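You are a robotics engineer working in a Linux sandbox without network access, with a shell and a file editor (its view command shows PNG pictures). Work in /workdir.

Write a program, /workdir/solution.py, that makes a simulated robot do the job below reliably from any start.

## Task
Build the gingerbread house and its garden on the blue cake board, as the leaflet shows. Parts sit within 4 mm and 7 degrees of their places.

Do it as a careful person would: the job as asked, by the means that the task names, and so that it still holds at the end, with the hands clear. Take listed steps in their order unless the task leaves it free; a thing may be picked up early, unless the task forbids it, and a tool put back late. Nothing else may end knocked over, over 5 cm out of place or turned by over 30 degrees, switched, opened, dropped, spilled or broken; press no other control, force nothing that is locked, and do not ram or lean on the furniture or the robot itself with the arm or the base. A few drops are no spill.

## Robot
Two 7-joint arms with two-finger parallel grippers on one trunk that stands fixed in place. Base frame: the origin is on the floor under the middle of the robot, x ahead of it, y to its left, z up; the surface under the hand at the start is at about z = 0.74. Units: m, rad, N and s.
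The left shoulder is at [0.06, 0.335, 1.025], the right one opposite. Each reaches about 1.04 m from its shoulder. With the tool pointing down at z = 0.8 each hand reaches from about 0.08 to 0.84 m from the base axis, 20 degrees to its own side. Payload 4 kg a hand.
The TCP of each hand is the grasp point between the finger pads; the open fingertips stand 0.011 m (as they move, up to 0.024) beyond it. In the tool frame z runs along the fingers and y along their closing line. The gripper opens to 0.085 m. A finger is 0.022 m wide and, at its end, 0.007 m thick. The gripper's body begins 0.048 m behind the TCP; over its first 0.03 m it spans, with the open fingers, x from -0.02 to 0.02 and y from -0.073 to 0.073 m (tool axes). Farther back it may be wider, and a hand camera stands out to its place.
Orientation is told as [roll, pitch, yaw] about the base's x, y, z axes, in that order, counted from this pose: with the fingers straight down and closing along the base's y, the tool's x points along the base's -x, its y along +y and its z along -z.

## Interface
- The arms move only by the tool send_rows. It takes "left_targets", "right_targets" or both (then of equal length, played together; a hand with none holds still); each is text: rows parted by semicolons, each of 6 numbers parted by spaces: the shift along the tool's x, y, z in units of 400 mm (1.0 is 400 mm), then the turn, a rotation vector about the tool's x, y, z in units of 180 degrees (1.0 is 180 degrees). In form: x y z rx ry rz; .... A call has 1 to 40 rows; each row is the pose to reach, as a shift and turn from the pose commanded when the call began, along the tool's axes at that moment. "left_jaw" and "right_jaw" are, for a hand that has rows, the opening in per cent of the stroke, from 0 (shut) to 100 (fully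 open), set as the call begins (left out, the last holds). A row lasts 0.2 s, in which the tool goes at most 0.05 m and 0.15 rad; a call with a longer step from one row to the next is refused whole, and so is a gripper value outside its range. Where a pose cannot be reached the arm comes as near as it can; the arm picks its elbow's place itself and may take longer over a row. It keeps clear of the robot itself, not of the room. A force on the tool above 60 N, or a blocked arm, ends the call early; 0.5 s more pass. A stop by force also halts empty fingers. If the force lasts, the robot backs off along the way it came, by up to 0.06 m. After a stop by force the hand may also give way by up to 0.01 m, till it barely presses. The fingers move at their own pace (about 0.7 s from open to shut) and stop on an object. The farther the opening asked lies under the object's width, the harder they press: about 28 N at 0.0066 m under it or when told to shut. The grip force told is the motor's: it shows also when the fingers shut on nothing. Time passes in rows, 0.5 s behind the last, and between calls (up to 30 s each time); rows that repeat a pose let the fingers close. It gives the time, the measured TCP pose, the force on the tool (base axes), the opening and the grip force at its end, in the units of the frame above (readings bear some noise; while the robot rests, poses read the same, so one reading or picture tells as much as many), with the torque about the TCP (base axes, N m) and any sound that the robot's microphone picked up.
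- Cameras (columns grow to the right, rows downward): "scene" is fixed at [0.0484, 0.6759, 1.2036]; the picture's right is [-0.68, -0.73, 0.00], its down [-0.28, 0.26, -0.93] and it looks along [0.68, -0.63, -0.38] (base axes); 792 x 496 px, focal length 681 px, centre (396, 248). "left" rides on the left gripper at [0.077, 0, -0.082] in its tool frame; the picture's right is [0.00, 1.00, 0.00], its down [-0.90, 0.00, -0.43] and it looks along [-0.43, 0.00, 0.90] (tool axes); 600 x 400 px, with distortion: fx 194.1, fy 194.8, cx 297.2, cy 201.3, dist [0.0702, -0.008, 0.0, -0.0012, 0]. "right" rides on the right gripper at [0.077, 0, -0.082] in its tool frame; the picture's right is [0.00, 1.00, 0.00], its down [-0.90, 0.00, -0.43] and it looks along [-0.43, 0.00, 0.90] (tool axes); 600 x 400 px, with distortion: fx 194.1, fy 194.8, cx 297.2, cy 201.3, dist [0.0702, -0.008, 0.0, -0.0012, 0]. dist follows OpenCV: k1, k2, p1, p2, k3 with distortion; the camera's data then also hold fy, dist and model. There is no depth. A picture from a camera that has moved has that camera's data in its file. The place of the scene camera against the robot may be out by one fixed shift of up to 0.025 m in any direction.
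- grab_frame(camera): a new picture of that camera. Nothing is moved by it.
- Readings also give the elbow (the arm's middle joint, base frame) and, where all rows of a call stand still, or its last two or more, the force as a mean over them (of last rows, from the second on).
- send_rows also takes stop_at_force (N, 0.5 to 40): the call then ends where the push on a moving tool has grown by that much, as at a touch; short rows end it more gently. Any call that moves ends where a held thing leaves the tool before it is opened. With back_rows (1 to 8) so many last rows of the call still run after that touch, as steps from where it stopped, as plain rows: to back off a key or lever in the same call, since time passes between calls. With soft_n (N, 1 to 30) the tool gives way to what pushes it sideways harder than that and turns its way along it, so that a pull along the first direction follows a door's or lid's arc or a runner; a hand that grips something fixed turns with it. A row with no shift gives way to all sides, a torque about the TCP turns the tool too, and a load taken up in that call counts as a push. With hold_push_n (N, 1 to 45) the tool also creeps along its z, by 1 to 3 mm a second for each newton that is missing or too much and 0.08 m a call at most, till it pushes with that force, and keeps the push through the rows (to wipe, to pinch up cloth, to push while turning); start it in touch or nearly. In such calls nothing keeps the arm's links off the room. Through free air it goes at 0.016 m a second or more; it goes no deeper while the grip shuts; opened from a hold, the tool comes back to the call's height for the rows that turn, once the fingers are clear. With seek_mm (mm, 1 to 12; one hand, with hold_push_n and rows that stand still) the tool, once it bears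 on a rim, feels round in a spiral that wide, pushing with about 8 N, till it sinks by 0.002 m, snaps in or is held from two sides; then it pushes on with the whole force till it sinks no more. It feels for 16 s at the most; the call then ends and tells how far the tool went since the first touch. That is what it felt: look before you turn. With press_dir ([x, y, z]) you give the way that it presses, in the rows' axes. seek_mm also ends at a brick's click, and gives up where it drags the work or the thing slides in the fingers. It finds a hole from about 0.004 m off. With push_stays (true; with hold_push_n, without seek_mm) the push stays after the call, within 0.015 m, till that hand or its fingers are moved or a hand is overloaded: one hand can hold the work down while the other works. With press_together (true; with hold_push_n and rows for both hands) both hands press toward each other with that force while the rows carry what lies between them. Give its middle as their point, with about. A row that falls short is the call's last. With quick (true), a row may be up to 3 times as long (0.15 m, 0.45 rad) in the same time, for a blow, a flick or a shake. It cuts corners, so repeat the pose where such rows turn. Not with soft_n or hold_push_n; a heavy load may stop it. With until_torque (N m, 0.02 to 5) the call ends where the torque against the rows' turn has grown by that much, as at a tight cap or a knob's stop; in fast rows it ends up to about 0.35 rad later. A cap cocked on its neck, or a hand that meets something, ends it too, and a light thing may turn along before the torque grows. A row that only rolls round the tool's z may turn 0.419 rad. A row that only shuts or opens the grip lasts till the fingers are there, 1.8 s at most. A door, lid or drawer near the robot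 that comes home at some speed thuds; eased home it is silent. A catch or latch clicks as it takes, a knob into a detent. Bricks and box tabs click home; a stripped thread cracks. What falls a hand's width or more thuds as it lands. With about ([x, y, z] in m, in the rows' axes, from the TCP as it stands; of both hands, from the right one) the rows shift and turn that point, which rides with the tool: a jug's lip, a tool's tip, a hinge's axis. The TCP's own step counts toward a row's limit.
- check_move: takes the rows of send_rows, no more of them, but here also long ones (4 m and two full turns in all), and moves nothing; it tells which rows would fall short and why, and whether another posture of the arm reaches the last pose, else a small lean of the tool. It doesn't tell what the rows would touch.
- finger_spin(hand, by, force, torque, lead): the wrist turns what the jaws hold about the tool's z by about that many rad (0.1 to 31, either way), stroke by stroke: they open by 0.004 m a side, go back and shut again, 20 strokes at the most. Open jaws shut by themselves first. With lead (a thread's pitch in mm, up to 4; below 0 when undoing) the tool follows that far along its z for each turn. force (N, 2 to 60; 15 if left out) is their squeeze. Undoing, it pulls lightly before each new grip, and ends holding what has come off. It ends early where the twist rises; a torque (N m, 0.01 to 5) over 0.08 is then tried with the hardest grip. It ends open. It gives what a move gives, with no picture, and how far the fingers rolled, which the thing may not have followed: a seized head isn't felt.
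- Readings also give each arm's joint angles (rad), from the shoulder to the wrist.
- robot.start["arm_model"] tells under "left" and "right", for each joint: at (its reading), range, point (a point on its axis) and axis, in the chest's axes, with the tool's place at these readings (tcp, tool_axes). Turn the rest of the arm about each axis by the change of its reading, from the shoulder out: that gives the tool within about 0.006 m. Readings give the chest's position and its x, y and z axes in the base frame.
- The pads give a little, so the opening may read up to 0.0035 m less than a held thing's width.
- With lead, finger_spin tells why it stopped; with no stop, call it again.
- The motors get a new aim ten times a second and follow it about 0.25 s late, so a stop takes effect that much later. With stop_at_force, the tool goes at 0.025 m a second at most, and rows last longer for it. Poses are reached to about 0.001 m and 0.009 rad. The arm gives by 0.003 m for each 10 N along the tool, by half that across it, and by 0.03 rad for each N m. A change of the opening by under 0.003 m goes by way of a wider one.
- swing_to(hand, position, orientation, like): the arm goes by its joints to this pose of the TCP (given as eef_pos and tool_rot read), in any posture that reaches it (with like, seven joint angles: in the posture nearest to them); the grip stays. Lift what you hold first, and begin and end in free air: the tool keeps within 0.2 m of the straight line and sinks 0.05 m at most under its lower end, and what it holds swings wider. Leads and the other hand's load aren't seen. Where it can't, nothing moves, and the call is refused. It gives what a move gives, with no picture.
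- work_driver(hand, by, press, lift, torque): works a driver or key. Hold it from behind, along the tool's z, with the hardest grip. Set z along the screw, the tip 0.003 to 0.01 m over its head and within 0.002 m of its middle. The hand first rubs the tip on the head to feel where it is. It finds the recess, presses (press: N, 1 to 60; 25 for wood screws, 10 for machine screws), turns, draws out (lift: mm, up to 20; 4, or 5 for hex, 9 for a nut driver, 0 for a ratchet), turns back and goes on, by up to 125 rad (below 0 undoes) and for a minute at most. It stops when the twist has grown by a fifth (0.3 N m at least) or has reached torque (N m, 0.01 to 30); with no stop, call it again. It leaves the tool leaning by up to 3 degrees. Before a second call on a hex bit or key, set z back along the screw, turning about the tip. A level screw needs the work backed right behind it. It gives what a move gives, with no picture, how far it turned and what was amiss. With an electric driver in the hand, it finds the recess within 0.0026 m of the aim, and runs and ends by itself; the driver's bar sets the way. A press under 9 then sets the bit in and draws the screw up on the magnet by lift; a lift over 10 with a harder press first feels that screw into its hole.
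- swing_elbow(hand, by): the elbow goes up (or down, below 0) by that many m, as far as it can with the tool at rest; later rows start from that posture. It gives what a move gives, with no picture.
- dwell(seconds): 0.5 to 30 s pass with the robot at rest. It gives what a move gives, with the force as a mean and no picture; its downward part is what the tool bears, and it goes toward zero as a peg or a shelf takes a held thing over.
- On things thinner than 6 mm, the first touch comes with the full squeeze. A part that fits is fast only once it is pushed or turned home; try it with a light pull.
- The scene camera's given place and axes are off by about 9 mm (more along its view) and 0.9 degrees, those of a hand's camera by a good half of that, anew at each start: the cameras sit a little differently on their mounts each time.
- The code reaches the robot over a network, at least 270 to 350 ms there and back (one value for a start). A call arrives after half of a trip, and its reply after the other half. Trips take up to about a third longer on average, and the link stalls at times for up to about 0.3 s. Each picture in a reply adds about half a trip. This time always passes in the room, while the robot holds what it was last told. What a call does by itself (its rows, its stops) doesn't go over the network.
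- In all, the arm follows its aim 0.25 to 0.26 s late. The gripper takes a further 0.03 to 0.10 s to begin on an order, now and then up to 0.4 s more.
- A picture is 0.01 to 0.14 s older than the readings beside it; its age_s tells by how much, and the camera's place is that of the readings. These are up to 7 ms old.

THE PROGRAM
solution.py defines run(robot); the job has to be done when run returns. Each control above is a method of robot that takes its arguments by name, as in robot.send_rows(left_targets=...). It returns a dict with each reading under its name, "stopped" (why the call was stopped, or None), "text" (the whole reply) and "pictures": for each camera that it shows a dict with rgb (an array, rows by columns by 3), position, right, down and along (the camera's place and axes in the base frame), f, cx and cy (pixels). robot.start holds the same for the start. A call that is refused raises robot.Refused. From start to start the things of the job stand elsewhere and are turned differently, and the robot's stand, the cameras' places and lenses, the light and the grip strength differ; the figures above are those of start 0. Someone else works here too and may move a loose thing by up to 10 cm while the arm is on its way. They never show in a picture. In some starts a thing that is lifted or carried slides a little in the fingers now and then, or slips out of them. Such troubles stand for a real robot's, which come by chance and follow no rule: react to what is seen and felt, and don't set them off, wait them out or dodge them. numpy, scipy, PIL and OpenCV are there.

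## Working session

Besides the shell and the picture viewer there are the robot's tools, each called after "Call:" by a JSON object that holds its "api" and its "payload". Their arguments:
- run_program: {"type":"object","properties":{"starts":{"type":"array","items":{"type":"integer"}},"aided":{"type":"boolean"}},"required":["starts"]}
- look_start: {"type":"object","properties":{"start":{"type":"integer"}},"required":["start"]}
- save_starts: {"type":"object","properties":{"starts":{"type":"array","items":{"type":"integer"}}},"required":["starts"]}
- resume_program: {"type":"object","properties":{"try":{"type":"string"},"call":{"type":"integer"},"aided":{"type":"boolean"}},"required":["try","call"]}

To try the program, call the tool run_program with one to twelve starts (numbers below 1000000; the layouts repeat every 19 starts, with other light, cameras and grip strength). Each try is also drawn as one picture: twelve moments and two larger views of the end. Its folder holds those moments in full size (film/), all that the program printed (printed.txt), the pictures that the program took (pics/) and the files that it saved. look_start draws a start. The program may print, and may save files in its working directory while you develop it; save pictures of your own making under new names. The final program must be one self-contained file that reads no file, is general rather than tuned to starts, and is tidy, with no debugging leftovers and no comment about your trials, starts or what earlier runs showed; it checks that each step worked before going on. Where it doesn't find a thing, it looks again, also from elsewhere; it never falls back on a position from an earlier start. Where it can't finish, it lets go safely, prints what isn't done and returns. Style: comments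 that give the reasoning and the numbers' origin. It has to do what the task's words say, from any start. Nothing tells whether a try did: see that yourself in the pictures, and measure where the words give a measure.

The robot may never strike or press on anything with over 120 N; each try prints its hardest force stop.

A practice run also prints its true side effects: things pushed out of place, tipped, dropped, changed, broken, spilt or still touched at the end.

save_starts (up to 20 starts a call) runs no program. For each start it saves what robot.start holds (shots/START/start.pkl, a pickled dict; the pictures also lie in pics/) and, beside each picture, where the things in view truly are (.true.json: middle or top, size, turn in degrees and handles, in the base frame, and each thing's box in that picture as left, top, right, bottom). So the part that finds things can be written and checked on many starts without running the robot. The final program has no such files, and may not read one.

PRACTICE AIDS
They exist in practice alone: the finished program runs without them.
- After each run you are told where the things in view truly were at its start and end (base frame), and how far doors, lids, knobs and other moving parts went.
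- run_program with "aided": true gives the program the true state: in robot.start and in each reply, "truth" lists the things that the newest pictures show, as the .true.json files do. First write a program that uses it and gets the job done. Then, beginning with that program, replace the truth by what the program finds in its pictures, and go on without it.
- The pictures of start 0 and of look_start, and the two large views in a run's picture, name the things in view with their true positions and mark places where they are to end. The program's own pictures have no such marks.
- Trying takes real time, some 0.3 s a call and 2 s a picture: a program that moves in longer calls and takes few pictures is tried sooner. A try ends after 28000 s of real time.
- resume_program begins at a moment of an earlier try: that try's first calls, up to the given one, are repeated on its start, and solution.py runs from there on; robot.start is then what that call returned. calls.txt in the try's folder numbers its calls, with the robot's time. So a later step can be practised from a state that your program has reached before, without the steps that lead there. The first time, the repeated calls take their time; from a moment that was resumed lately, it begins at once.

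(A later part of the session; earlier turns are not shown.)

```bash
cd /workdir && sed -n 251,490p src/80_job.py
```

```text
            self.expect_slide(arm)
            self.board.loosen((3, 3, .4), (.001, .001, .02))
            fit(views, [self.board, body], self.bodies, (2, 2, 2))
        goals = self.board.pose @ place @ body.shape.alike
        turns = norm(twist(inv(goals) @ body.place())[:, 3:], axis=1)
        if turns.min() > .3:
            raise Trouble(f'the {body.shape.name} has turned so far in the fingers that the hand must come anew')
        busy = above, tool, _ = stops(goals[turns < turns.min() + .15])
        if np.any(eye.room(eye.tool[None], [], self.table, 1, busy) < MARGINS / 2):
            self.park(eye)
        arm.settle(above)
        self.lower(arm, tool, 1.5 if exact else 40)
        try:
            if exact:
                self.confirm(arm, place, busy)
        except Trouble:
            arm.line(above, 4)
            raise
        if exact and body.shape is LOLLIPOP:
            # A push of 3 mm at the ball tips it. So the stick is first freed of the board, and the
            # fingers open just enough to let it drop between them.
            arm.line(shift(1.5 * Z) @ arm.aim)
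            self.let_go(arm, 3.3)
        else:
            self.let_go(arm)
        body.loosen(1.2, .03)
        views = [eye.picture(), arm.picture()]
        self.follow(self.board, views)
        self.audit(views)
        if not measure(body, views, self.bodies) or blur_of(body.shape, body.doubt) > 1.5 or exact and self.misfit(body, place) > .6:
            body.loosen(1.5, .04)
            self.inspect(arm, body, .7, views)
        if exact and self.misfit(body, place) > .9:
            raise Trouble(f'the {body.shape.name} does not sit', body.middle())

    def confirm(self, arm, place, busy):
        """Makes sure that the part in the hand has gone home, and has not just turned in the fingers."""
        body, eye = arm.held, arm.other
        self.expect_slide(arm)
        known, views = (body.pose, body.doubt), [eye.picture(), arm.picture()]
        self.follow(self.board, views)
        if not measure(body, views, self.bodies) or blur_of(body.shape, body.doubt) > 2 or self.misfit(body, place) > .75:
            body.pose, body.doubt = known
            self.inspect(eye, body, 1.4, views, busy)
        if self.misfit(body, place) > .75 or blur_of(body.shape, body.doubt) > 2.5 + self.failures:
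            raise Trouble(f'the {body.shape.name} did not go home')

    def lower(self, arm, tool, beyond):
        """Lowers the held part to where the tool is at this pose, or so many mm beyond, till it touches.

        The last 3 mm go so slowly that the arm's lag adds only 4 N.
        """
        entry = headroom(arm.held.shape, tool @ arm.held.pose, self.things(), self.table, 2.5)
        for height, step, force in ((entry, 4, 7), (3, 2.5, 7), (-beyond, 1, 4)):
            if height <= entry and arm.line(shift(height * Z) @ tool, step, stop_at_force=force):
                return

    def bring(self, bodies, place, exact=True):
        """The next move in bringing one of these like parts to a place: picking up, handing over or putting down."""
        shape, arm = bodies[0].shape, self.holder()
        goals = self.board.pose @ place @ shape.alike
        if not arm:
            return self.pick(bodies, goals)
        direct = self.landing(arm, goals)[0] + 2 * self.attempts
        self.attempts += 1
        if direct > 2 * HANDOVER + 1 and self.attempts < 5:
            meeting = Meeting(shape, inv(arm.held.pose), arm.width)
            cost, k, _ = self.choose(shape, {arm.other: meeting}, self.sites(shape, goals, arm.held))
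            if cost + HANDOVER < min(direct, AIMLESS):
                return self.hand_over(arm, meeting.grips[k], meeting.widths[k])
        if direct > AIMLESS / 2 and exact:      # it is put down, to be taken up in another way
            place, exact = self.aside(arm.held), False
        self.put(arm, place, exact)

    def aside(self, body):
        """A free place beside the board where a part can rest, if it is held then as it lies in the hand.

        One that lies askew in the hand may also be set down on its lowest corner, to sink flat from there.
        """
        shape, count = body.shape, 400
        tilts = {ROOF: [90], LOLLIPOP: [79]}.get(shape, [0, 0, 90])
        rests = spin(RANDOM.choice(tilts, count), X)
        askew = (np.arange(count) % 4 == 0) & bool(body.arm)
        rests[askew] = pose(body.place()[:3, :3])
        poses = spin(RANDOM.uniform(0, 360, count)) @ rests
        poses = shift(self.spots(count) + np.outer(3 * askew - carried(poses, shape.skin)[..., 2].min(1), Z)) @ poses
        rooms = gap(shape, poses, self.things(body), every=3)
        for tray in self.bodies:
            if shape is ROOF and tray.shape is TRAY:    # too big for most gaps, it can lie across the two strips there
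                poses[1::20] = tray.pose @ shift(np.linspace((5, 204.5, 13.5), (175, 204.5, 13.5), count // 20)) @ spin(90, X)
                rooms[1::20] = gap(shape, poses[1::20], self.things(body, tray), every=3)
        free = np.flatnonzero(rooms >= 15)
        if not len(free):
            raise Trouble(f'there is no room to put the {shape.name} aside')
        hands = frame(-Z, X, poses[free, :3, 3] + 30 * Z)
        free = free[np.argsort(gap(gripper(40), hands, self.things(body), every=9) < 15, kind='stable')][:30]
        costs = [self.landing(body.arm, at @ shape.alike)[0] if body.arm else 0 for at in poses[free]]
        return inv(self.board.pose) @ poses[free[np.argmin(costs + np.where(askew, 8, -2 * poses[:, 2, 2])[free])]]

    def blocker(self, shape, at, but, way=Z):
        """The part that must go first so that a shape can sink to this pose or rise from it; None if there is none."""
        for body in sorted(self.parts(), key=lambda body: -body.middle()[2]):
            loose = body.seat is None
            there = body.pose if loose else self.board.pose @ body.seat
            if body not in but and gap(shape, leaving(at, way)[::2], [(body.shape, there)]).min() < (0 if loose else -2.5):
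                return self.blocker(body.shape, there, [*but, body]) or body
        return None

    def draw_board(self, places):
        """Draws the board nearer by a lollipop's ring if it is so far that a hand would have to lean into the house.

        That begins with places 770 mm ahead. It comes at most 40 mm nearer than it stood at first, to stay within 5 cm.
        """
        board, before = self.board, self.board.pose
        if max((before @ place)[0, 3] for _, place in places) < 770 or len(self.draws) > 3:
            return False
        others = [(body.shape, body.pose) for body in self.bodies if not self.over(board, before, body.middle())]
        gaps = gap(BOARD, shift(np.outer(np.arange(0, self.first_place[0] - before[0, 3] - 41, -5), X)) @ before, others)
        way = 5 * np.cumprod(gaps[1:] > np.minimum(gaps[:1] - 1, 5)).sum()
        if way < 15:
            return False
        # The pads' lowest corner stays 2 mm above the board. Drawn by a ring far beside its middle
        # the board turns, so it then comes half the way by each ring.
        rings, yaws, leans = zip(*itertools.product([place for _, place in STEPS[6]], range(0, 360, 15), range(-30, 31, 10)))
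        tips = shift(np.outer(2 + 11 * abs(np.sin(np.radians(leans))), Z)) @ rings @ spin(yaws) @ spin(leans, Y) @ frame(-Z, X)
        sides = (before @ tips - before)[:, 1, 3]
        holds = tips @ shift(-fingertip(15) * Z), np.full(len(tips), 15), abs(sides + sum(self.draws)) / 40
        cost, k, site = self.easiest(board, holds, self.things(board), before[2, 3])
        self.draws.append(sides[k])
        way = way if abs(sides[k]) < 50 else min(way, 25)
        if cost < np.inf:
            self.seize(board, site, k)
            try:
                site.arm.line(shift(-way * X) @ site.arm.aim, 3, stop_at_force=20)
            finally:
                self.let_go(site.arm)
                self.carry(board, before)
            self.recount(board.middle())
        return True

    def advance(self):
        """Makes the next move; returns False when all parts sit."""
        places = sum(self.open_places(), [])
        if len(places) < self.fewest:
            self.fewest, self.failures = len(places), 0
        if not places:
            return False
        self.unwind()
        (shape, place), arm = places[0], self.holder()
        if not arm and self.draw_board(places):
            return True
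        if self.hemmed in self.parts():
            body = arm.held if arm else self.hemmed
            self.bring([body], self.aside(body), exact=False)
            return True
        self.hemmed = None
        strays = [body for body in self.parts() if body.seat is None and self.over(self.board, self.board.pose, body.middle(), 10)]
        likes = [arm.held] if arm else [body for body in strays if body.shape is shape][:1]
        likes = likes or [body for body in self.parts() if body.shape is shape and body.seat is None]
        if not likes:
            raise Trouble(f'no {shape.name} is in sight', self.board.middle())
        obstacle = self.blocker(shape, self.board.pose @ place, likes)
        if not arm:
            obstacle = obstacle or next((body for body in strays if body.shape is not shape), None)
        if arm and (obstacle or arm.held.shape is not shape):
            self.bring(likes, self.aside(arm.held), exact=False)
        elif obstacle:
            self.bring([obstacle], self.aside(obstacle), exact=False)
        else:
            self.bring(likes, place)
        return True

    def recover(self, trouble):
        """Finds out how things stand after a trouble."""
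        for arm in self.arms:
            if arm.held:
                body, arm.held = arm.held, None
                arm.jaws(0)     # so that the fingers have had time to shut, if they are empty
                if arm.width > 3:
                    arm.held = body
                else:
                    self.bodies.remove(body)
        self.unwind()
        if trouble.point is not None or self.missing():
            self.recount(self.board.middle() if trouble.point is None else trouble.point)

    def build(self):
        """Goes on till a last look shows all parts seated, or till too much has failed in a row."""
        trouble, checked = None, False
        while self.failures < 14:
            try:
                if not self.known:
                    self.explore()
                elif trouble:
                    self.recover(trouble)
                trouble = None
                if self.advance():
                    checked = False
                    self.failures += .2     # so that moves which lead nowhere come to an end too
                elif checked:
                    return
                else:
                    self.recount(self.board.middle())
                    checked = True
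            except Exception as error:      # a sum that fails must not leave a part in the hand either
                print(f'Trouble: {error}.')
                trouble = error if isinstance(error, Trouble) else Trouble(str(error))
                self.failures += 1

    def finish(self):
        """Puts down what is still held, takes both hands away and tells what is not done."""
        for arm in self.arms:
            for _ in range(3):
                with suppress(Trouble):
                    if arm.held:
                        self.put(arm, self.aside(arm.held), exact=False)
            with suppress(Trouble):
                if arm.held:    # with no way to a free place, it is set on whatever is below
                    arm.line(shift((self.table - arm.tool[2, 3]) * Z) @ arm.tool, 3, stop_at_force=4)
                    self.let_go(arm)
        for arm in self.arms * 2:
            with suppress(Trouble):
                self.park(arm)
        names = [shape.name for step in (self.open_places() if self.known else STEPS) for shape, _ in step]
        print('Not in place: ' + ', '.join(names) + '.' if names else 'All parts sit in their places.')


def run(robot):
    job = Job(robot)
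    job.build()
    job.finish()
```

```bash
cd /workdir && cat src/50_arm.py src/60_grasps.py
```

```text
# ---------------------------------------------------------------------------------------- arms

UPPER, FORE, WRIST = 420.8, 314.3, 309.5    # shoulder to elbow to wrist to TCP, from the arm model
REACH = 724                                 # farthest wrist, 11 mm short of the straight arm
AHEAD = 85                                  # the elbow stays so far ahead of the shoulder, which else might turn over
MARGINS = np.array([12, 24, 30])            # wanted on the way: to things, to the other hand, between the links
SCATTER = .55                               # each move ends so far from the commanded place, at random
DOWN = np.diag([-1., 1., -1.])              # the tool's axes at roll, pitch and yaw 0


def gap(shape, poses, things, table=-np.inf, every=1):
    """For each pose, the shape's least distance from the table and the things (pairs of shape and pose)."""
    skin = shape.skin[::every].astype(np.float32)
    points = np.ascontiguousarray(carried(poses.astype(np.float32), skin).reshape(-1, 3).T)
    least = np.minimum(30, points[2] - table)
    corners = carried(np.reshape([at for _, at in things], (-1, 4, 4)),
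                      np.reshape([other.corners for other, _ in things], (-1, 8, 3))).astype(np.float32)
    far = np.array([other.far for other, _ in things], np.float32)[:, None]
    lows, highs = corners.min(1) - far, corners.max(1) + far
    for k in np.flatnonzero(((lows < points.max(1, initial=-1e4)) & (highs > points.min(1, initial=1e4))).all(1)):
        near = np.flatnonzero(((points > lows[k, :, None]) & (points < highs[k, :, None])).all(0))
        if len(near):
            other, at = things[k]
            least[near] = np.minimum(least[near], other.distance((points[:, near].T - at[:3, 3]) @ at[:3, :3]))
    return least.reshape(len(poses), len(skin)).min(1).astype(float)


def sweep(a, b, step, swing, rounds=0):
    """Poses in a straight line from a (left out) to b: the tool leans the shortest way and rolls about its z."""
    across = np.cross(a[:3, 2], b[:3, 2])
    lean = unit(across) * np.arctan2(norm(across), a[:3, 2] @ b[:3, 2])
    rest = inv(turn(lean) @ a) @ b
    roll = np.arctan2(rest[1, 0], rest[0, 0]) + 2 * np.pi * rounds
    way = b[:3, 3] - a[:3, 3]
    count = int(max(norm(way) / step, (norm(lean) + abs(roll)) / swing)) + 1
    shares = np.linspace(0, 1, count + 1)[1:, None]
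    return shift(a[:3, 3] + shares * way) @ turn(shares * lean) @ pose(a[:3, :3]) @ turn(shares * roll * Z)


class Arm:
    """One arm with its gripper and camera, and what it holds."""

    def __init__(self, robot, name):
        self.robot, self.name, self.side = robot, name, 1 if name == 'left' else -1
        self.shoulder = 1000 * np.array(robot.start['chest position']) + (60, 335 * self.side, 0)
        self.lens, self.whites = robot.start['pictures'][name], []
        self.mount = Body(None, MOUNT, spreads((6, 6, 9), .012))
        self.held, self.other, self.bias = None, None, NONE
        self.slack, self.unsure = NONE, SCATTER ** 2    # from the tool to the commanded place, and its variance
        self.read(robot.start)

    def read(self, reply):
        axes = Rotation.from_euler('xyz', reply[self.name + '_tool_rot']).as_matrix() @ DOWN
        self.tool = pose(axes, 1000 * np.array(reply[self.name + '_eef_pos']) + self.bias)
        self.width = 1000 * reply[self.name + '_width']
        self.joints = np.array(reply[self.name + '_joint angles'])
        self.elbow = 1000 * np.array(reply[self.name + '_elbow'])

    def picture(self):
        shot = self.robot.grab_frame(camera=self.name)['pictures'][self.name]
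        tool = pose(np.c_[shot['right'], shot['down'], shot['along']], 1000 * np.array(shot['position'])) @ inv(MOUNT)
        # The camera's pose is told more finely than the tool's, whose reading is up to 1 mm beside it.
        self.bias, self.tool = self.bias + tool[:3, 3] - self.tool[:3, 3], tool
        self.whites.append(white_of(shot['rgb']))
        return self.view(tool, shot['rgb'])

    def view(self, tool, rgb=None):
        arms = self, self.other
        return View(self, dict(zip(arms, (tool, self.other.tool))), {arm: arm.width for arm in arms}, rgb)

    # What the arm can reach. All plans are made for the posture with the elbow at its highest.

    def bones(self, tools):
        """Elbow and wrist for tool poses."""
        wrist = tools[..., :3, 3] - WRIST * tools[..., :3, 2]
        line, length = unit(wrist - self.shoulder), norm(wrist - self.shoulder, axis=-1, keepdims=True)
        ahead = np.minimum((UPPER ** 2 - FORE ** 2 + length ** 2) / (2 * length), UPPER)
        return self.shoulder + ahead * line + np.sqrt(UPPER ** 2 - ahead ** 2) * unit(Z - line[..., 2:] * line), wrist

    def posture(self, tools):
        """For tool poses: the wrist's distance from the shoulder and the angles of the last three joints.

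        The distance counts as infinite near the trunk, and where the upper arm stands too nearly upright.
        """
        elbow, wrist = self.bones(tools)
        x, y, z = np.moveaxis(tools[..., :3, :3], -1, 0)
        fore, left = unit(wrist - elbow), unit(np.cross(Z, wrist - self.shoulder))
        hinge = np.cross(z, fore)
        sound = (wrist[..., 0] > 170) & (dot(elbow - self.shoulder, np.cross(left, Z)) > AHEAD)
        return (np.where(sound, norm(wrist - self.shoulder, axis=-1), np.inf),
                self.side * np.arctan2(dot(z, left), dot(z, np.cross(left, fore))),
                np.arccos(np.clip(dot(z, fore), -1, 1)), self.side * np.arctan2(dot(hinge, x), dot(hinge, y)))

    def strain(self, tools):
        """How awkward tool poses are: about 1 near a joint's end or at a lean of 45 degrees, infinite out of reach."""
        length, twirl, bend, roll = self.posture(tools)
        lean = np.arccos(np.clip(-tools[..., 2, 2], -1, 1))
        able = (length > 280) & (length < REACH) & (abs(twirl) < 2.4) & (bend > .22) & (bend < 1.92) & (abs(roll) < 2.85)
        return np.where(able & (lean < 1.5), (lean / .8) ** 2 + .7 * ramp(length, 690, REACH) + ramp(length, 360, 280)
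                        + ramp(bend, .45, .22) + .5 * ramp(abs(roll), 2.5, 2.85), np.inf)

    def spine(self, tools, elbow=None):
        """Middles of balls, 50 mm in radius, that cover the forearm and the wrist; the last two lie in the hand."""
        highest, wrist = (point[..., None, :] for point in self.bones(tools))
        elbow = highest if elbow is None else elbow
        return np.concatenate([elbow + np.linspace(0, .8, 5)[:, None] * (wrist - elbow),
                               carried(tools, np.outer((-WRIST, -250, -190, -120, -50), Z))], -2)

    def spans(self, tools, others=None):
        """From each ball of the other arm, as it stands or at other tool poses, to each of this one; not from hand to hand."""
        other = self.other
        spines = other.spine(other.tool[None], other.elbow) if others is None else other.spine(others)
        spans = self.spine(tools)[:, :, None, None] - spines
        spans[:, -2:, :, -2:] = np.inf
        return spans.reshape(len(tools), spines.size * 10 // 3, 3)

    def crossed(self, tools, others=None):
        """At which tool poses, seen from above, the other arm lies over this one or bars the way to its own side."""
        spans = self.spans(tools, others)
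        return (np.hypot(spans[..., 0], np.maximum(self.side * spans[..., 1], 0)) < 100).any(1)

    def room(self, tools, things, table, every=1, others=None):
        """For each tool pose, the three distances that MARGINS names; the other tool may be at other poses than now."""
        other = self.other
        apart = norm(self.spans(tools, others), axis=-1).min(1) - 100
        loads = [other.load(at) for at in ([other.tool] if others is None else others)]
        things, hands = things + [pair for load in loads for pair in load[1:]], [load[0] for load in loads]
        return np.c_[np.min([gap(*pair, things, table, every) for pair in self.load(tools)], 0),
                     np.min([gap(*pair, hands, every=every) for pair in self.load(tools)], 0), apart]

    def load(self, tools):
        """The hand and what it holds, as pairs of shape and pose."""
        return [(gripper(self.width), tools)] + ([(self.held.shape, tools @ self.held.pose)] if self.held else [])

    def route(self, goal, things, table):
        """A free way to the goal as lists of row poses, one for each leg; None if none is found."""
        start = self.tool
        ends = np.array([start, goal])
        rooms = self.room(ends, things, table)
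        if rooms[1].min() < 0:
            return None

        def free(leg, every):
            """Next to a tight start or goal the margins are as small as they are there."""
            away = norm(leg[:, None, :3, 3] - ends[:, :3, 3], axis=-1)
            margins = np.minimum(MARGINS, (rooms - 2 + .15 * np.maximum(away - 20, 0)[..., None]).min(1))
            return np.all(self.room(leg, things, table, every) >= margins)

        def raised(at, level):
            return self.within(shift((level - at[2, 3]) * Z) @ at)

        def corners():
            top = max(start[2, 3], goal[2, 3])
            if not self.held:
                yield start, goal
            for level in top + np.array([0, 40, 90, 160]):
                yield start, raised(start, level), raised(goal, level), goal
            for _ in range(20):
                level = top + RANDOM.uniform(0, 120)
                # From under the other arm the way out is backward and to the arm's own side.
                a, b = (shift(RANDOM.uniform((0, 0, 0), (150, 200, 60)) @ (-at[:3, 2], self.side * Y, Z)) @ at for at in ends)
                yield start, self.within(a), self.within(b), goal
                place = (start + goal)[:3, 3] / 2 + RANDOM.uniform((-150, -150, 0), (100, 150, 150))
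                via = raised(frame(-Z + RANDOM.normal(0, .3, 3), RANDOM.normal(size=3), place), max(level, place[2]))
                yield start, raised(start, level), via, raised(goal, level), goal

        # A nearly straight wrist may turn over, so a way with more bend in it is looked for first.
        for least, stops in ((least, stops) for least in (min(.4, *self.posture(ends)[2] - .05), .17) for stops in corners()):
            legs, roll = [], self.joints[6]
            for a, b in zip(stops, stops[1:]):
                # The last joint cannot go all the way round, so of the two ways to roll only one is open.
                for rounds in (0, 1, -1):
                    leg = self.within(sweep(a, b, 17, .065, rounds))
                    length, twirl, bend, rolls = self.posture(leg)
                    rolls = np.unwrap(np.r_[roll, rolls])[1:]
                    if abs(rolls[-1]) < np.pi:
                        break
                roll = rolls[-1]
                sound = (length > 265) & (length < np.inf) & (abs(twirl) < 2.7) & (bend > least) & (bend < 1.97)
                if not np.all(sound | (norm(leg[:, :3, 3] - start[:3, 3], axis=1) < 30) & (self.strain(start) == np.inf)):
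                    break
                legs.append(leg)
            else:
                # What is carried may slide down in the fingers, so it passes over things with 15 mm to spare.
                tried = legs + [shift(-15 * Z) @ leg[2:-2] for leg in legs[1:-1] if self.held and len(leg) > 4]
                if all(free(leg, every) for every in (7, 1) for leg in tried):
                    return [leg[(len(leg) - 1) % 2::2] for leg in legs]
        return None

    def within(self, tools):
        """The poses, drawn toward the shoulder where they are out of reach, and away where the elbow falls back."""
        for _ in range(3):
            elbow, wrist = (point - self.shoulder for point in self.bones(tools))
            outward = unit(wrist * (1, 1, 0))
            tools = shift(outward * np.maximum(AHEAD + 4 - dot(elbow, outward), 0)[..., None]
                          - unit(wrist) * np.maximum(norm(wrist, axis=-1, keepdims=True) - REACH - 3, 0)) @ tools
        return tools

    # Moving. Rows count from the commanded pose, which the robot does not tell.

    @property
    def aim(self):
        return shift(self.slack) @ self.tool

    def rows(self, poses):
        numbers = twist(inv(self.aim) @ np.array(poses)) / np.repeat((400, np.pi), 3)
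        return {self.name + '_targets': ';'.join(' '.join(f'{n:.6f}' for n in row) for row in numbers)}

    def send(self, poses, **options):
        """Moves through the poses; returns whether a force stopped it. A Kalman filter keeps track of the commanded place."""
        way = norm((poses[-1] - self.aim)[:3, 3])
        unsure = self.unsure + (way / 150) ** 2 + .01
        stopped = self.call('send_rows', **self.rows(poses), **options)
        miss = (poses[-1] - self.tool)[:3, 3]
        if not stopped and norm(miss) < 4:
            kept = SCATTER ** 2 / (SCATTER ** 2 + unsure) if way > .01 else 1
            self.slack, self.unsure = kept * miss, kept * unsure
        return stopped

    def call(self, control, **arguments):
        """Runs a control of the robot; returns whether a force stopped it."""
        try:
            reply = getattr(self.robot, control)(**arguments)
        except self.robot.Refused as refusal:
            raise Trouble(f'the {self.name} arm refused a move: {refusal}')
        self.read(reply)
        self.other.read(reply)
        self.slack, self.unsure = NONE, SCATTER ** 2
        for arm in (self, self.other):
            if arm.held and (arm.width < 3 or 'left the tool' in (reply['stopped'] or '')):
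                raise Trouble(f'the {arm.held.shape.name} has slipped in the {arm.name} hand', arm.held.middle())
        return reply['stopped'] is not None

    def lift_elbow(self):
        """Left to itself the elbow wanders aside as the tool rolls; a nearly straight wrist bears little of that."""
        highest, wrist = self.bones(self.tool)
        circle = norm(np.cross(highest - self.shoulder, unit(wrist - self.shoulder)))
        if norm(self.elbow - highest) > min(.35, self.posture(self.tool)[2] / 3) * circle + 10:
            self.call('swing_elbow', hand=self.name, by=np.clip((highest[2] - self.elbow[2]) / 1000, .005, .4))

    def travel(self, legs):
        """Follows a route, a few rows at a time; returns False where it finds that it cannot go on.

        The arm lags and cuts corners, so it lingers at each.
        """
        poses = [self.aim] + [at for leg in legs for at in (*leg, leg[-1])][:-1]
        poses = np.concatenate([sweep(a, b, 45, .145) for a, b in zip(poses, poses[1:])])
        loads = np.cumsum(np.where(self.posture(poses)[2] < .7, 1 / 5, 1 / 11))
        for part in np.split(poses, np.searchsorted(loads, np.linspace(0, loads[-1], int(loads[-1]) + 2)[1:-1])):
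            self.lift_elbow()
            if self.robot.check_move(**self.rows(part)).get(self.name + ' hand would fall short', '').startswith('row'):
                return False
            if self.send(part) or norm((self.tool - part[-1])[:3, 3]) > 10:
                raise Trouble(f'the {self.name} arm was held up on its way')
        self.lift_elbow()
        return True

    def wound(self):
        """Whether the shoulder or the wrist has turned over, so that the plans no longer hold."""
        return self.joints[1] < 0 or abs(self.joints[2]) > 1.5 or self.joints[5] < -.1

    def swing(self, home):
        """Rises to the height of a pose in free air and swings there by the joints, into the usual posture."""
        self.line(self.within(shift(max(home[2, 3] - self.tool[2, 3], 0) * Z) @ self.tool))
        angles = Rotation.from_matrix(home[:3, :3] @ DOWN).as_euler('xyz')
        self.call('swing_to', hand=self.name, position=(home[:3, 3] / 1000).tolist(), orientation=angles.tolist(),
                  like=[-.3, .35, 0, 1.5, 0, 1.3, float(self.posture(home)[3])])

    def line(self, goal, step=15, **options):
        """Goes straight to the goal, so many mm a row; returns whether a force stopped it."""
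        poses = sweep(self.aim, goal, step, .1)
        return any(self.send(part, **options) for part in np.array_split(poses, -(-len(poses) // 40)))

    def settle(self, goal):
        """Each further move tells more of the commanded place, and may end nearer the goal."""
        for _ in range(3):
            error = twist(inv(self.tool) @ goal)
            if norm(error[:3]) + 100 * norm(error[3:]) > 1 and self.line(goal, 8):
                raise Trouble(f'the {self.name} hand met something')

    def jaws(self, width):
        if not width or abs(width - self.width) > 1.5:
            self.send([self.aim], **{self.name + '_jaw': min(width / .85, 100)})

# -------------------------------------------------------------------------------------- grasps

BACK = 45       # a hand comes to a grasp, and leaves it, from this far behind


def backed(tool, shares=1):
    return tool @ shift(-BACK * np.multiply.outer(shares, Z))


def opening(width):
    """How far the fingers open to take or leave a thing: 4.5 mm or more on each side, where they can."""
    return min(4 * np.ceil((width + 9) / 4), 85)


def pinch(shape, tips, rough=False):
    """What shutting does with the fingertips' middle at these poses: the tool's poses, the widths and the costs.

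    A rough grasp may have the part by corners and edges that friction alone keeps from turning.
    """
    patches = shape.patches(2.5, icing=False)
    step = 2.5 if rough else np.inf
    corners = shape.solids[0].corners(step) if rough or shape in (FORKED, POINTED) else np.zeros((0, 3))
    normals = np.vstack([patches['normal'], 0 * corners])
    x, y, z = np.moveaxis(carried(inv(tips).astype(np.float32), np.vstack([patches['at'], corners]).astype(np.float32)), -1, 0)
    under = (abs(x) < 9.5) & (z > -36) & (z < -.5)      # the pads, 22 by 37.5 mm, less a margin
    around = (abs(x) < 12.5) & (z < 1.2)
    ends, wider, middles, radii, square = [], [], [], [], []
    for side in (1, -1):
        end = np.where(under, side * y, -99).max(1)
        touch = under & (side * y > end[:, None] - .6)
        on_corner = touch[:, len(patches['at']):].sum(1) > 1        # the tip of a tree's tier lies flat on a pad
        touch = touch / np.maximum(touch.sum(1, keepdims=True), 1)
        middle = np.c_[dot(touch, x), dot(touch, z)]
        ends.append(end)
        wider.append(np.where(around, side * y, -99).max(1) - end)
        middles.append(middle)
        radii.append(np.sqrt(np.maximum(dot(touch, x * x + z * z) - dot(middle, middle), 0)))
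        square.append(np.maximum(side * dot(unit(touch @ normals), tips[:, :3, 1]), .96 * on_corner))
    width, middle = np.sum(ends, 0), np.mean(middles, 0)
    askew = np.maximum(norm(middles[0] - middles[1], axis=1) - np.sum(radii, 0) - 1.5, 0) / np.maximum(width, 1)
    # The two contacts must face each other, within 26 degrees of square, and nothing may reach the links or the body.
    facing = (askew < .4) & (np.max(wider, 0) < 1.3) if rough else (askew == 0) & (np.min(square, 0) > .9)
    holds = facing & (width > 5) & (width < 80.5) & (np.sum(wider, 0) < 3) & ~((abs(x) < 24) & (z < -35) | (z < -70)).any(1)
    centre = carried(inv(tips), np.average(patches['at'], 0, patches['area'])[None])[:, 0, ::2]
    cost = (5 / (np.min(radii, 0) + 2) + (10 * askew if rough else 20 * (1 - np.min(square, 0))) + np.sum(wider, 0) / 2
            + norm(middle - centre, axis=1) / 40 + width / 70
            + abs(middle[:, 0]) / 6 + 1.5 * ramp(middle[:, 1], -7, -2) + ramp(middle[:, 1], -16, -30))
    width = np.clip(width, 0, 85)
    tools = tips @ shift(np.c_[0 * width, (ends[0] - ends[1]) / 2, -fingertip(width)])
    return tools[holds], width[holds], cost[holds]


def pinches(shape, tips, rough=False):
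    """The same for many poses, a few hundred at a time to spare memory."""
    return map(np.concatenate, zip(*[pinch(shape, part, rough) for part in np.array_split(tips, len(tips) // 200 + 1)]))


@lru_cache(None)
def grasps(shape):
    """All grasps of a shape: the tool's poses in its frame, the widths, and costs that are 0 for the surest.

    Each bit of the surface is tried under a pad, from all round and at several depths.
    """
    patches = shape.patches(6.5, icing=False)
    at, normal = patches['at'], patches['normal']
    faces, others = normal[:, 1] > .999, abs(normal[:, 1]) < .999
    lines = [(at[faces], normal[faces], [12 * Z]), (at[others], normal[others], [2.7 * Z, 7 * Z, 13 * Z])]
    if shape in (DOOR, WINDOW):     # a gable that lies flat has no parallel edges near enough; foot and slope serve
        foot = others & (at[:, 2] < 1)
        lines += [(at[foot], carried(spin(angle, Y), normal[foot]), [2.7 * Z]) for angle in (-22.5, 22.5)]
    if shape in (FORKED, POINTED):
        lines.append((np.outer((25, 46, 67), Z), X[None], [2.7 * Z, 7 * Z, 13 * Z]))
    if shape is ROOF:               # the knob is short, so a leaning hand takes it with a corner of its pads
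        lines.append((shape.solids[1].b, spin(np.arange(0, 180, 15), Y)[:, :3, 0],
                      [(x, 0, z) for x in (-5, 0, 5) for z in (3, 4.5, 6)]))
    tips = []
    for k, (places, normals, offsets) in enumerate(lines):
        # The tool's y lies along the normal; its turns about that begin square to a plate. Far places
        # leave little choice of lean, so on the faces the turns from above are twice as fine.
        closing = frame(normals, np.where(abs(normals[:, 1:2]) > .99, Z, Y), places) @ spin(90, X)
        turned = (closing[:, None] @ spin(np.arange(0, 360, 15 if k else 7.5), Y)).reshape(-1, 4, 4)
        turned = turned if k else turned[(np.arange(len(turned)) % 2 == 0) | (turned[:, 2, 2] < -.7)]
        tips += [turned @ shift(offset) for offset in offsets]
    tools, widths, costs = pinches(shape, np.concatenate(tips))
    # The two sides of a grasp find it twice.
    closing = tools[:, :3, 1] * np.sign(tools[:, :3, 1] @ (1, .7, .3))[:, None]
    kept = np.unique(np.c_[tools[:, :3, 3], 20 * tools[:, :3, 2], 20 * closing].round(), axis=0, return_index=True)[1]
    return (np.concatenate([tools[kept], tools[kept] @ spin(180)]), np.tile(widths[kept], 2),
            np.tile(costs[kept] - costs.min(), 2))


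def rough_grasps(shape, at, arms, count=20000):
    """Grasps of a part that lies askew or hemmed in, tried at random from above with the fingers about level."""
    skin = carried(at, shape.skin)
    leans = spin(RANDOM.normal(0, 8, count), X) @ spin(RANDOM.normal(0, 22, count), Y)
    turns = spin(RANDOM.uniform(0, 360, count)) @ leans @ frame(-Z, X)
    # The pads' lowest corner comes to a random height, and to lie beside a random bit of the part.
    places = RANDOM.choice(skin, count) + RANDOM.normal(0, 3, (count, 3))
    places[:, 2] = RANDOM.uniform(skin[:, 2].min() - 2, skin[:, 2].max() - 2, count) + 11 * abs(turns[:, 2, 0])
    tips = shift(places) @ turns
    able = np.min([arm.strain(tips @ shift(-20 * Z)) for arm in arms], 0) < np.inf
    return tuple(pinches(shape, inv(at) @ tips[able], rough=True))


def leaving(at, way=Z):
    """The poses that a part passes through as it leaves this one."""
    return shift(np.outer(np.arange(2, 120, 2.), way)) @ at


def way_out(shape, at, things):
    """Straight up, unless something overhangs the part; then the steepest free direction, if there is one."""
    for way, least in [(Z, -2.5), *itertools.product(directions(200)[:120:-1], [-1])]:
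        if gap(shape, leaving(at, way)[::2], things).min() > least:
            return way
    return Z


def headroom(shape, at, things, table, margin, way=Z):
    """How far the shape must rise from this pose to be so far from everything."""
    return 2 + 2 * np.argmax(np.r_[gap(shape, leaving(at, way), things, table)[:-1] >= margin, True])


def tightness(least):
    """The cost of passing things at this distance."""
    return 4 * ramp(least, 5, 0) + ramp(least, 12, 4) if least > .1 else np.inf


class Site:
    """Where a part lies or is to go, and what each grasp of it costs an arm there.

    The poses are those that the part may have in the hand there. Each may ask for a wider opening.
    """

    def __init__(self, arm, shape, poses, things, table, holds, wider=0):
        self.arm, self.poses, self.things, self.table = arm, poses, things, table
        self.grips, self.widths = holds[:2]
        self.wider = np.broadcast_to(wider, len(poses))
        way = way_out(shape, poses[0], things)
        self.lift = (headroom(shape, poses[0], things, table, 12, way) + 15) * way
        self.tools = poses[:, None] @ self.grips
        self.strain = self.wider[:, None] / 10 + np.max(
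            [arm.strain(at) for at in (self.tools, backed(self.tools), shift(self.lift) @ self.tools)], 0)
        # Most grasps that meet something do so with the palm; some 50 points of it sort these out at once.
        able = np.flatnonzero(np.isfinite(self.strain))
        for part in np.array_split(able, len(able) // 5000 + 1):
            rooms = gap(PALM, self.tools.reshape(-1, 4, 4)[part], things, table, len(PALM.skin) // 50)
            self.strain.flat[part[rooms < 0]] = np.inf
        self.least, self.best = self.strain.min(0), {}

    def cost(self, k):
        """The cost of grasp k, in the best of the poses; best[k] then tells which that is."""
        if k not in self.best:
            best = np.inf, 0
            for twin in np.argsort(self.strain[:, k])[:10]:
                if self.strain[twin, k] < best[0]:
                    best = min(best, (self.strain[twin, k] + tightness(self.room(twin, k)), twin))
            self.best[k] = best
        return self.best[k][0]

    def room(self, twin, k):
        tool, wide = self.tools[twin, k], gripper(opening(self.widths[k] + self.wider[twin]))
        shares = np.array([0, .3, .6, 1])
        least = np.inf
        for hand, tools, every in ((wide, tool[None], 5), (wide, backed(tool, shares), 1),
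                                   (gripper(self.widths[k]), shift(np.outer(shares, self.lift)) @ tool, 1)):
            if least > 0:
                least = min(least, gap(hand, tools, self.things, self.table, every).min())
        return least


class Meeting:
    """What each grasp of a part costs while the other hand has it by a given grasp."""

    def __init__(self, shape, grip, width):
        self.grip, self.width = grip, width
        self.grips, self.widths, _ = grasps(shape)
        # Below 55 degrees the wrists meet; beyond 140 the hands would have to lie level.
        angle = np.degrees(np.arccos(np.clip(self.grips[:, :3, 2] @ grip[:3, 2], -1, 1)))
        apart = norm(self.grips[:, :3, 3] + 10 * self.grips[:, :3, 2] - grip[:3, 3] - 10 * grip[:3, 2], axis=1)
        self.least = np.where((angle > 55) & (angle < 145), 2 * ramp(angle, 90, 145) + ramp(apart, 50, 10), np.inf)

    def cost(self, k):
        return self.least[k] + tightness(self.room(self.grips[k], self.widths[k]) - 2)

    def room(self, grip, width):
        """The least distance between the hands, as the second comes and as the first leaves."""
        hands = (self.grip, self.width), (grip, width)
        least = np.inf
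        for every, shares in ((5, [0]), (1, [0, .3, .6, 1])):
            for (moving, wide), (still, held) in (hands, hands[::-1]):
                if least > 2:
                    least = min(least, gap(gripper(opening(wide)), backed(moving, shares), [(gripper(held), still)], every=every).min())
        return least


def cheapest(own, sites, patience=700):
    """The cost and number of the grasp that costs least at all the sites together; the cost is infinite if none serves."""
    bounds = own + sum(site.least for site in sites)
    order = np.argsort(bounds)[:np.isfinite(bounds).sum()]
    best = np.inf, 0
    # After the most promising ones a thinned choice will do, since neighbours are much alike.
    for k in np.r_[order[:300], order[300::len(order) // patience + 1]]:
        total, rest = own[k], bounds[k] - own[k]
        for site in sites:
            if total + rest < best[0]:
                total, rest = total + site.cost(k), rest - site.least[k]
            else:
                total = np.inf
        best = min(best, (total, k))
    return best
```

```bash
cd /workdir && awk 'length>130 {c[FILENAME]++} END{for(f in c) print f,c[f]}' src/*.py; awk 'length>120' src/*.py | wc -l; cat build.py; cat exp/dall.sh; cat exp/lg.sh; cat exp/chk.py | head -40; df -h /workdir | tail -1; free -m
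```

```text
src/30_vision.py 1
src/60_grasps.py 1
src/70_scene.py 2
src/80_job.py 4
51
import glob,sys
s=''.join(open(f).read() for f in sorted(glob.glob('/workdir/src/*.py')))
for f in sys.argv[1:]: s+='\n\n'+open(f).read()
compile(s,'solution.py','exec'); open('/workdir/solution.py','w').write(s); print(len(s.splitlines()),'lines')
#!/bin/bash
export OMP_NUM_THREADS=1 OPENBLAS_NUM_THREADS=1
cd /workdir; echo "$@" | tr ' ' '\n' | xargs -P2 -I{} sh -c 'V=1 timeout 400 python exp/dry.py {} > tmp/d{}.txt 2>&1'
for n in "$@"; do grep -H -E 'TROUBLE|== done|Error|HANDOVER|cost (inf|[4-9]\.)|choose (inf|[0-9][0-9]|[7-9]\.)' tmp/d$n.txt | cut -c5-170 | head -12; done
#!/bin/bash
# lg.sh run [pattern]
grep -v -E '^\[[^]]*\]    \. |\]   pic ' /workdir/runs/$1/log.txt | grep -E "${2:-.}" | sed -e 's/np\.float64//g; s/np\.True_/T/g; s/np\.False_/F/g; s/  */ /g; s/\[ /[/g' | cut -c1-${W:-190}
"""chk.py RUN...: last true places seen (aided runs) against the leaflet's places; or stdin lines 'label: b x y z yaw, w x y z yaw, ...'"""
import sys,glob,pickle,numpy as np
P={'w':[(-36,25,28,90),(36,25,28,90)],'d':[(0,-17,49,0)],'i':[(0,67,49,0)],'r':[(-36,25,79,0),(36,25,79,0)],'c':[(0,25,115,0)],'k':[(-108,30,32,0),(108,30,32,0)],'p':[(-108,30,47,90),(108,30,47,90)],'l':[(-80,-35,32,None),(80,-35,32,None)],'g':[(0,-80,22.5,0)],'f':[(-90,-80,18,0),(90,-80,18,0)]}
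K={'board':'b','wall':'w','door':'d','window':'i','roof':'r','chimney':'c','forked':'k','pointed':'p','lollipop':'l','gate':'g','fence':'f'}
def chk(label,T):
    b=[t for t in T if t[0]=='b'][0]; a=np.radians(b[4]); out=[]
    for k,x,y,z,yaw in T:
        if k=='b': continue
        d=np.array([x-b[1],y-b[2]]); q=np.array([d@(np.cos(a),np.sin(a)),d@(-np.sin(a),np.cos(a)),z-752])
        p=min(P[k],key=lambda p:np.linalg.norm(q-p[:3])); e=np.linalg.norm(q-p[:3]); r=0 if p[3] is None else abs((yaw-b[4]-p[3]+90)%180-90)
        out.append((e,r,k))
    print(label,len(out),'parts; worst mm',' '.join('%s%.1f'%(k,e) for e,r,k in sorted(out)[::-1][:4]),'; lollipops',' '.join('%.1f'%e for e,r,k in out if k=='l'),'; worst deg %d'%max(r for e,r,k in out))
for run in sys.argv[1:]:
    T=pickle.load(open(sorted(glob.glob(f'runs/{run}/v[0-9]*.pkl'))[-1],'rb'))['truth']
    chk(run,[(v,*np.array(t['centre'])*1000,t['yaw']) for t in T for k,v in K.items() if k in t['name'] and 'cutting' not in t['name']])
if not sys.argv[1:]:
    for l in sys.stdin:
        if ':' in l: n,s=l.split(':'); chk(n,[(x.split()[0],*map(float,x.split()[1:])) for x in s.split(',')])
/dev/vda        252G  7.0G   75G   9% /
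               total        used        free      shared  buff/cache   available
Mem:            3987         360        3494          13         369        3626
Swap:              0           0           0
```

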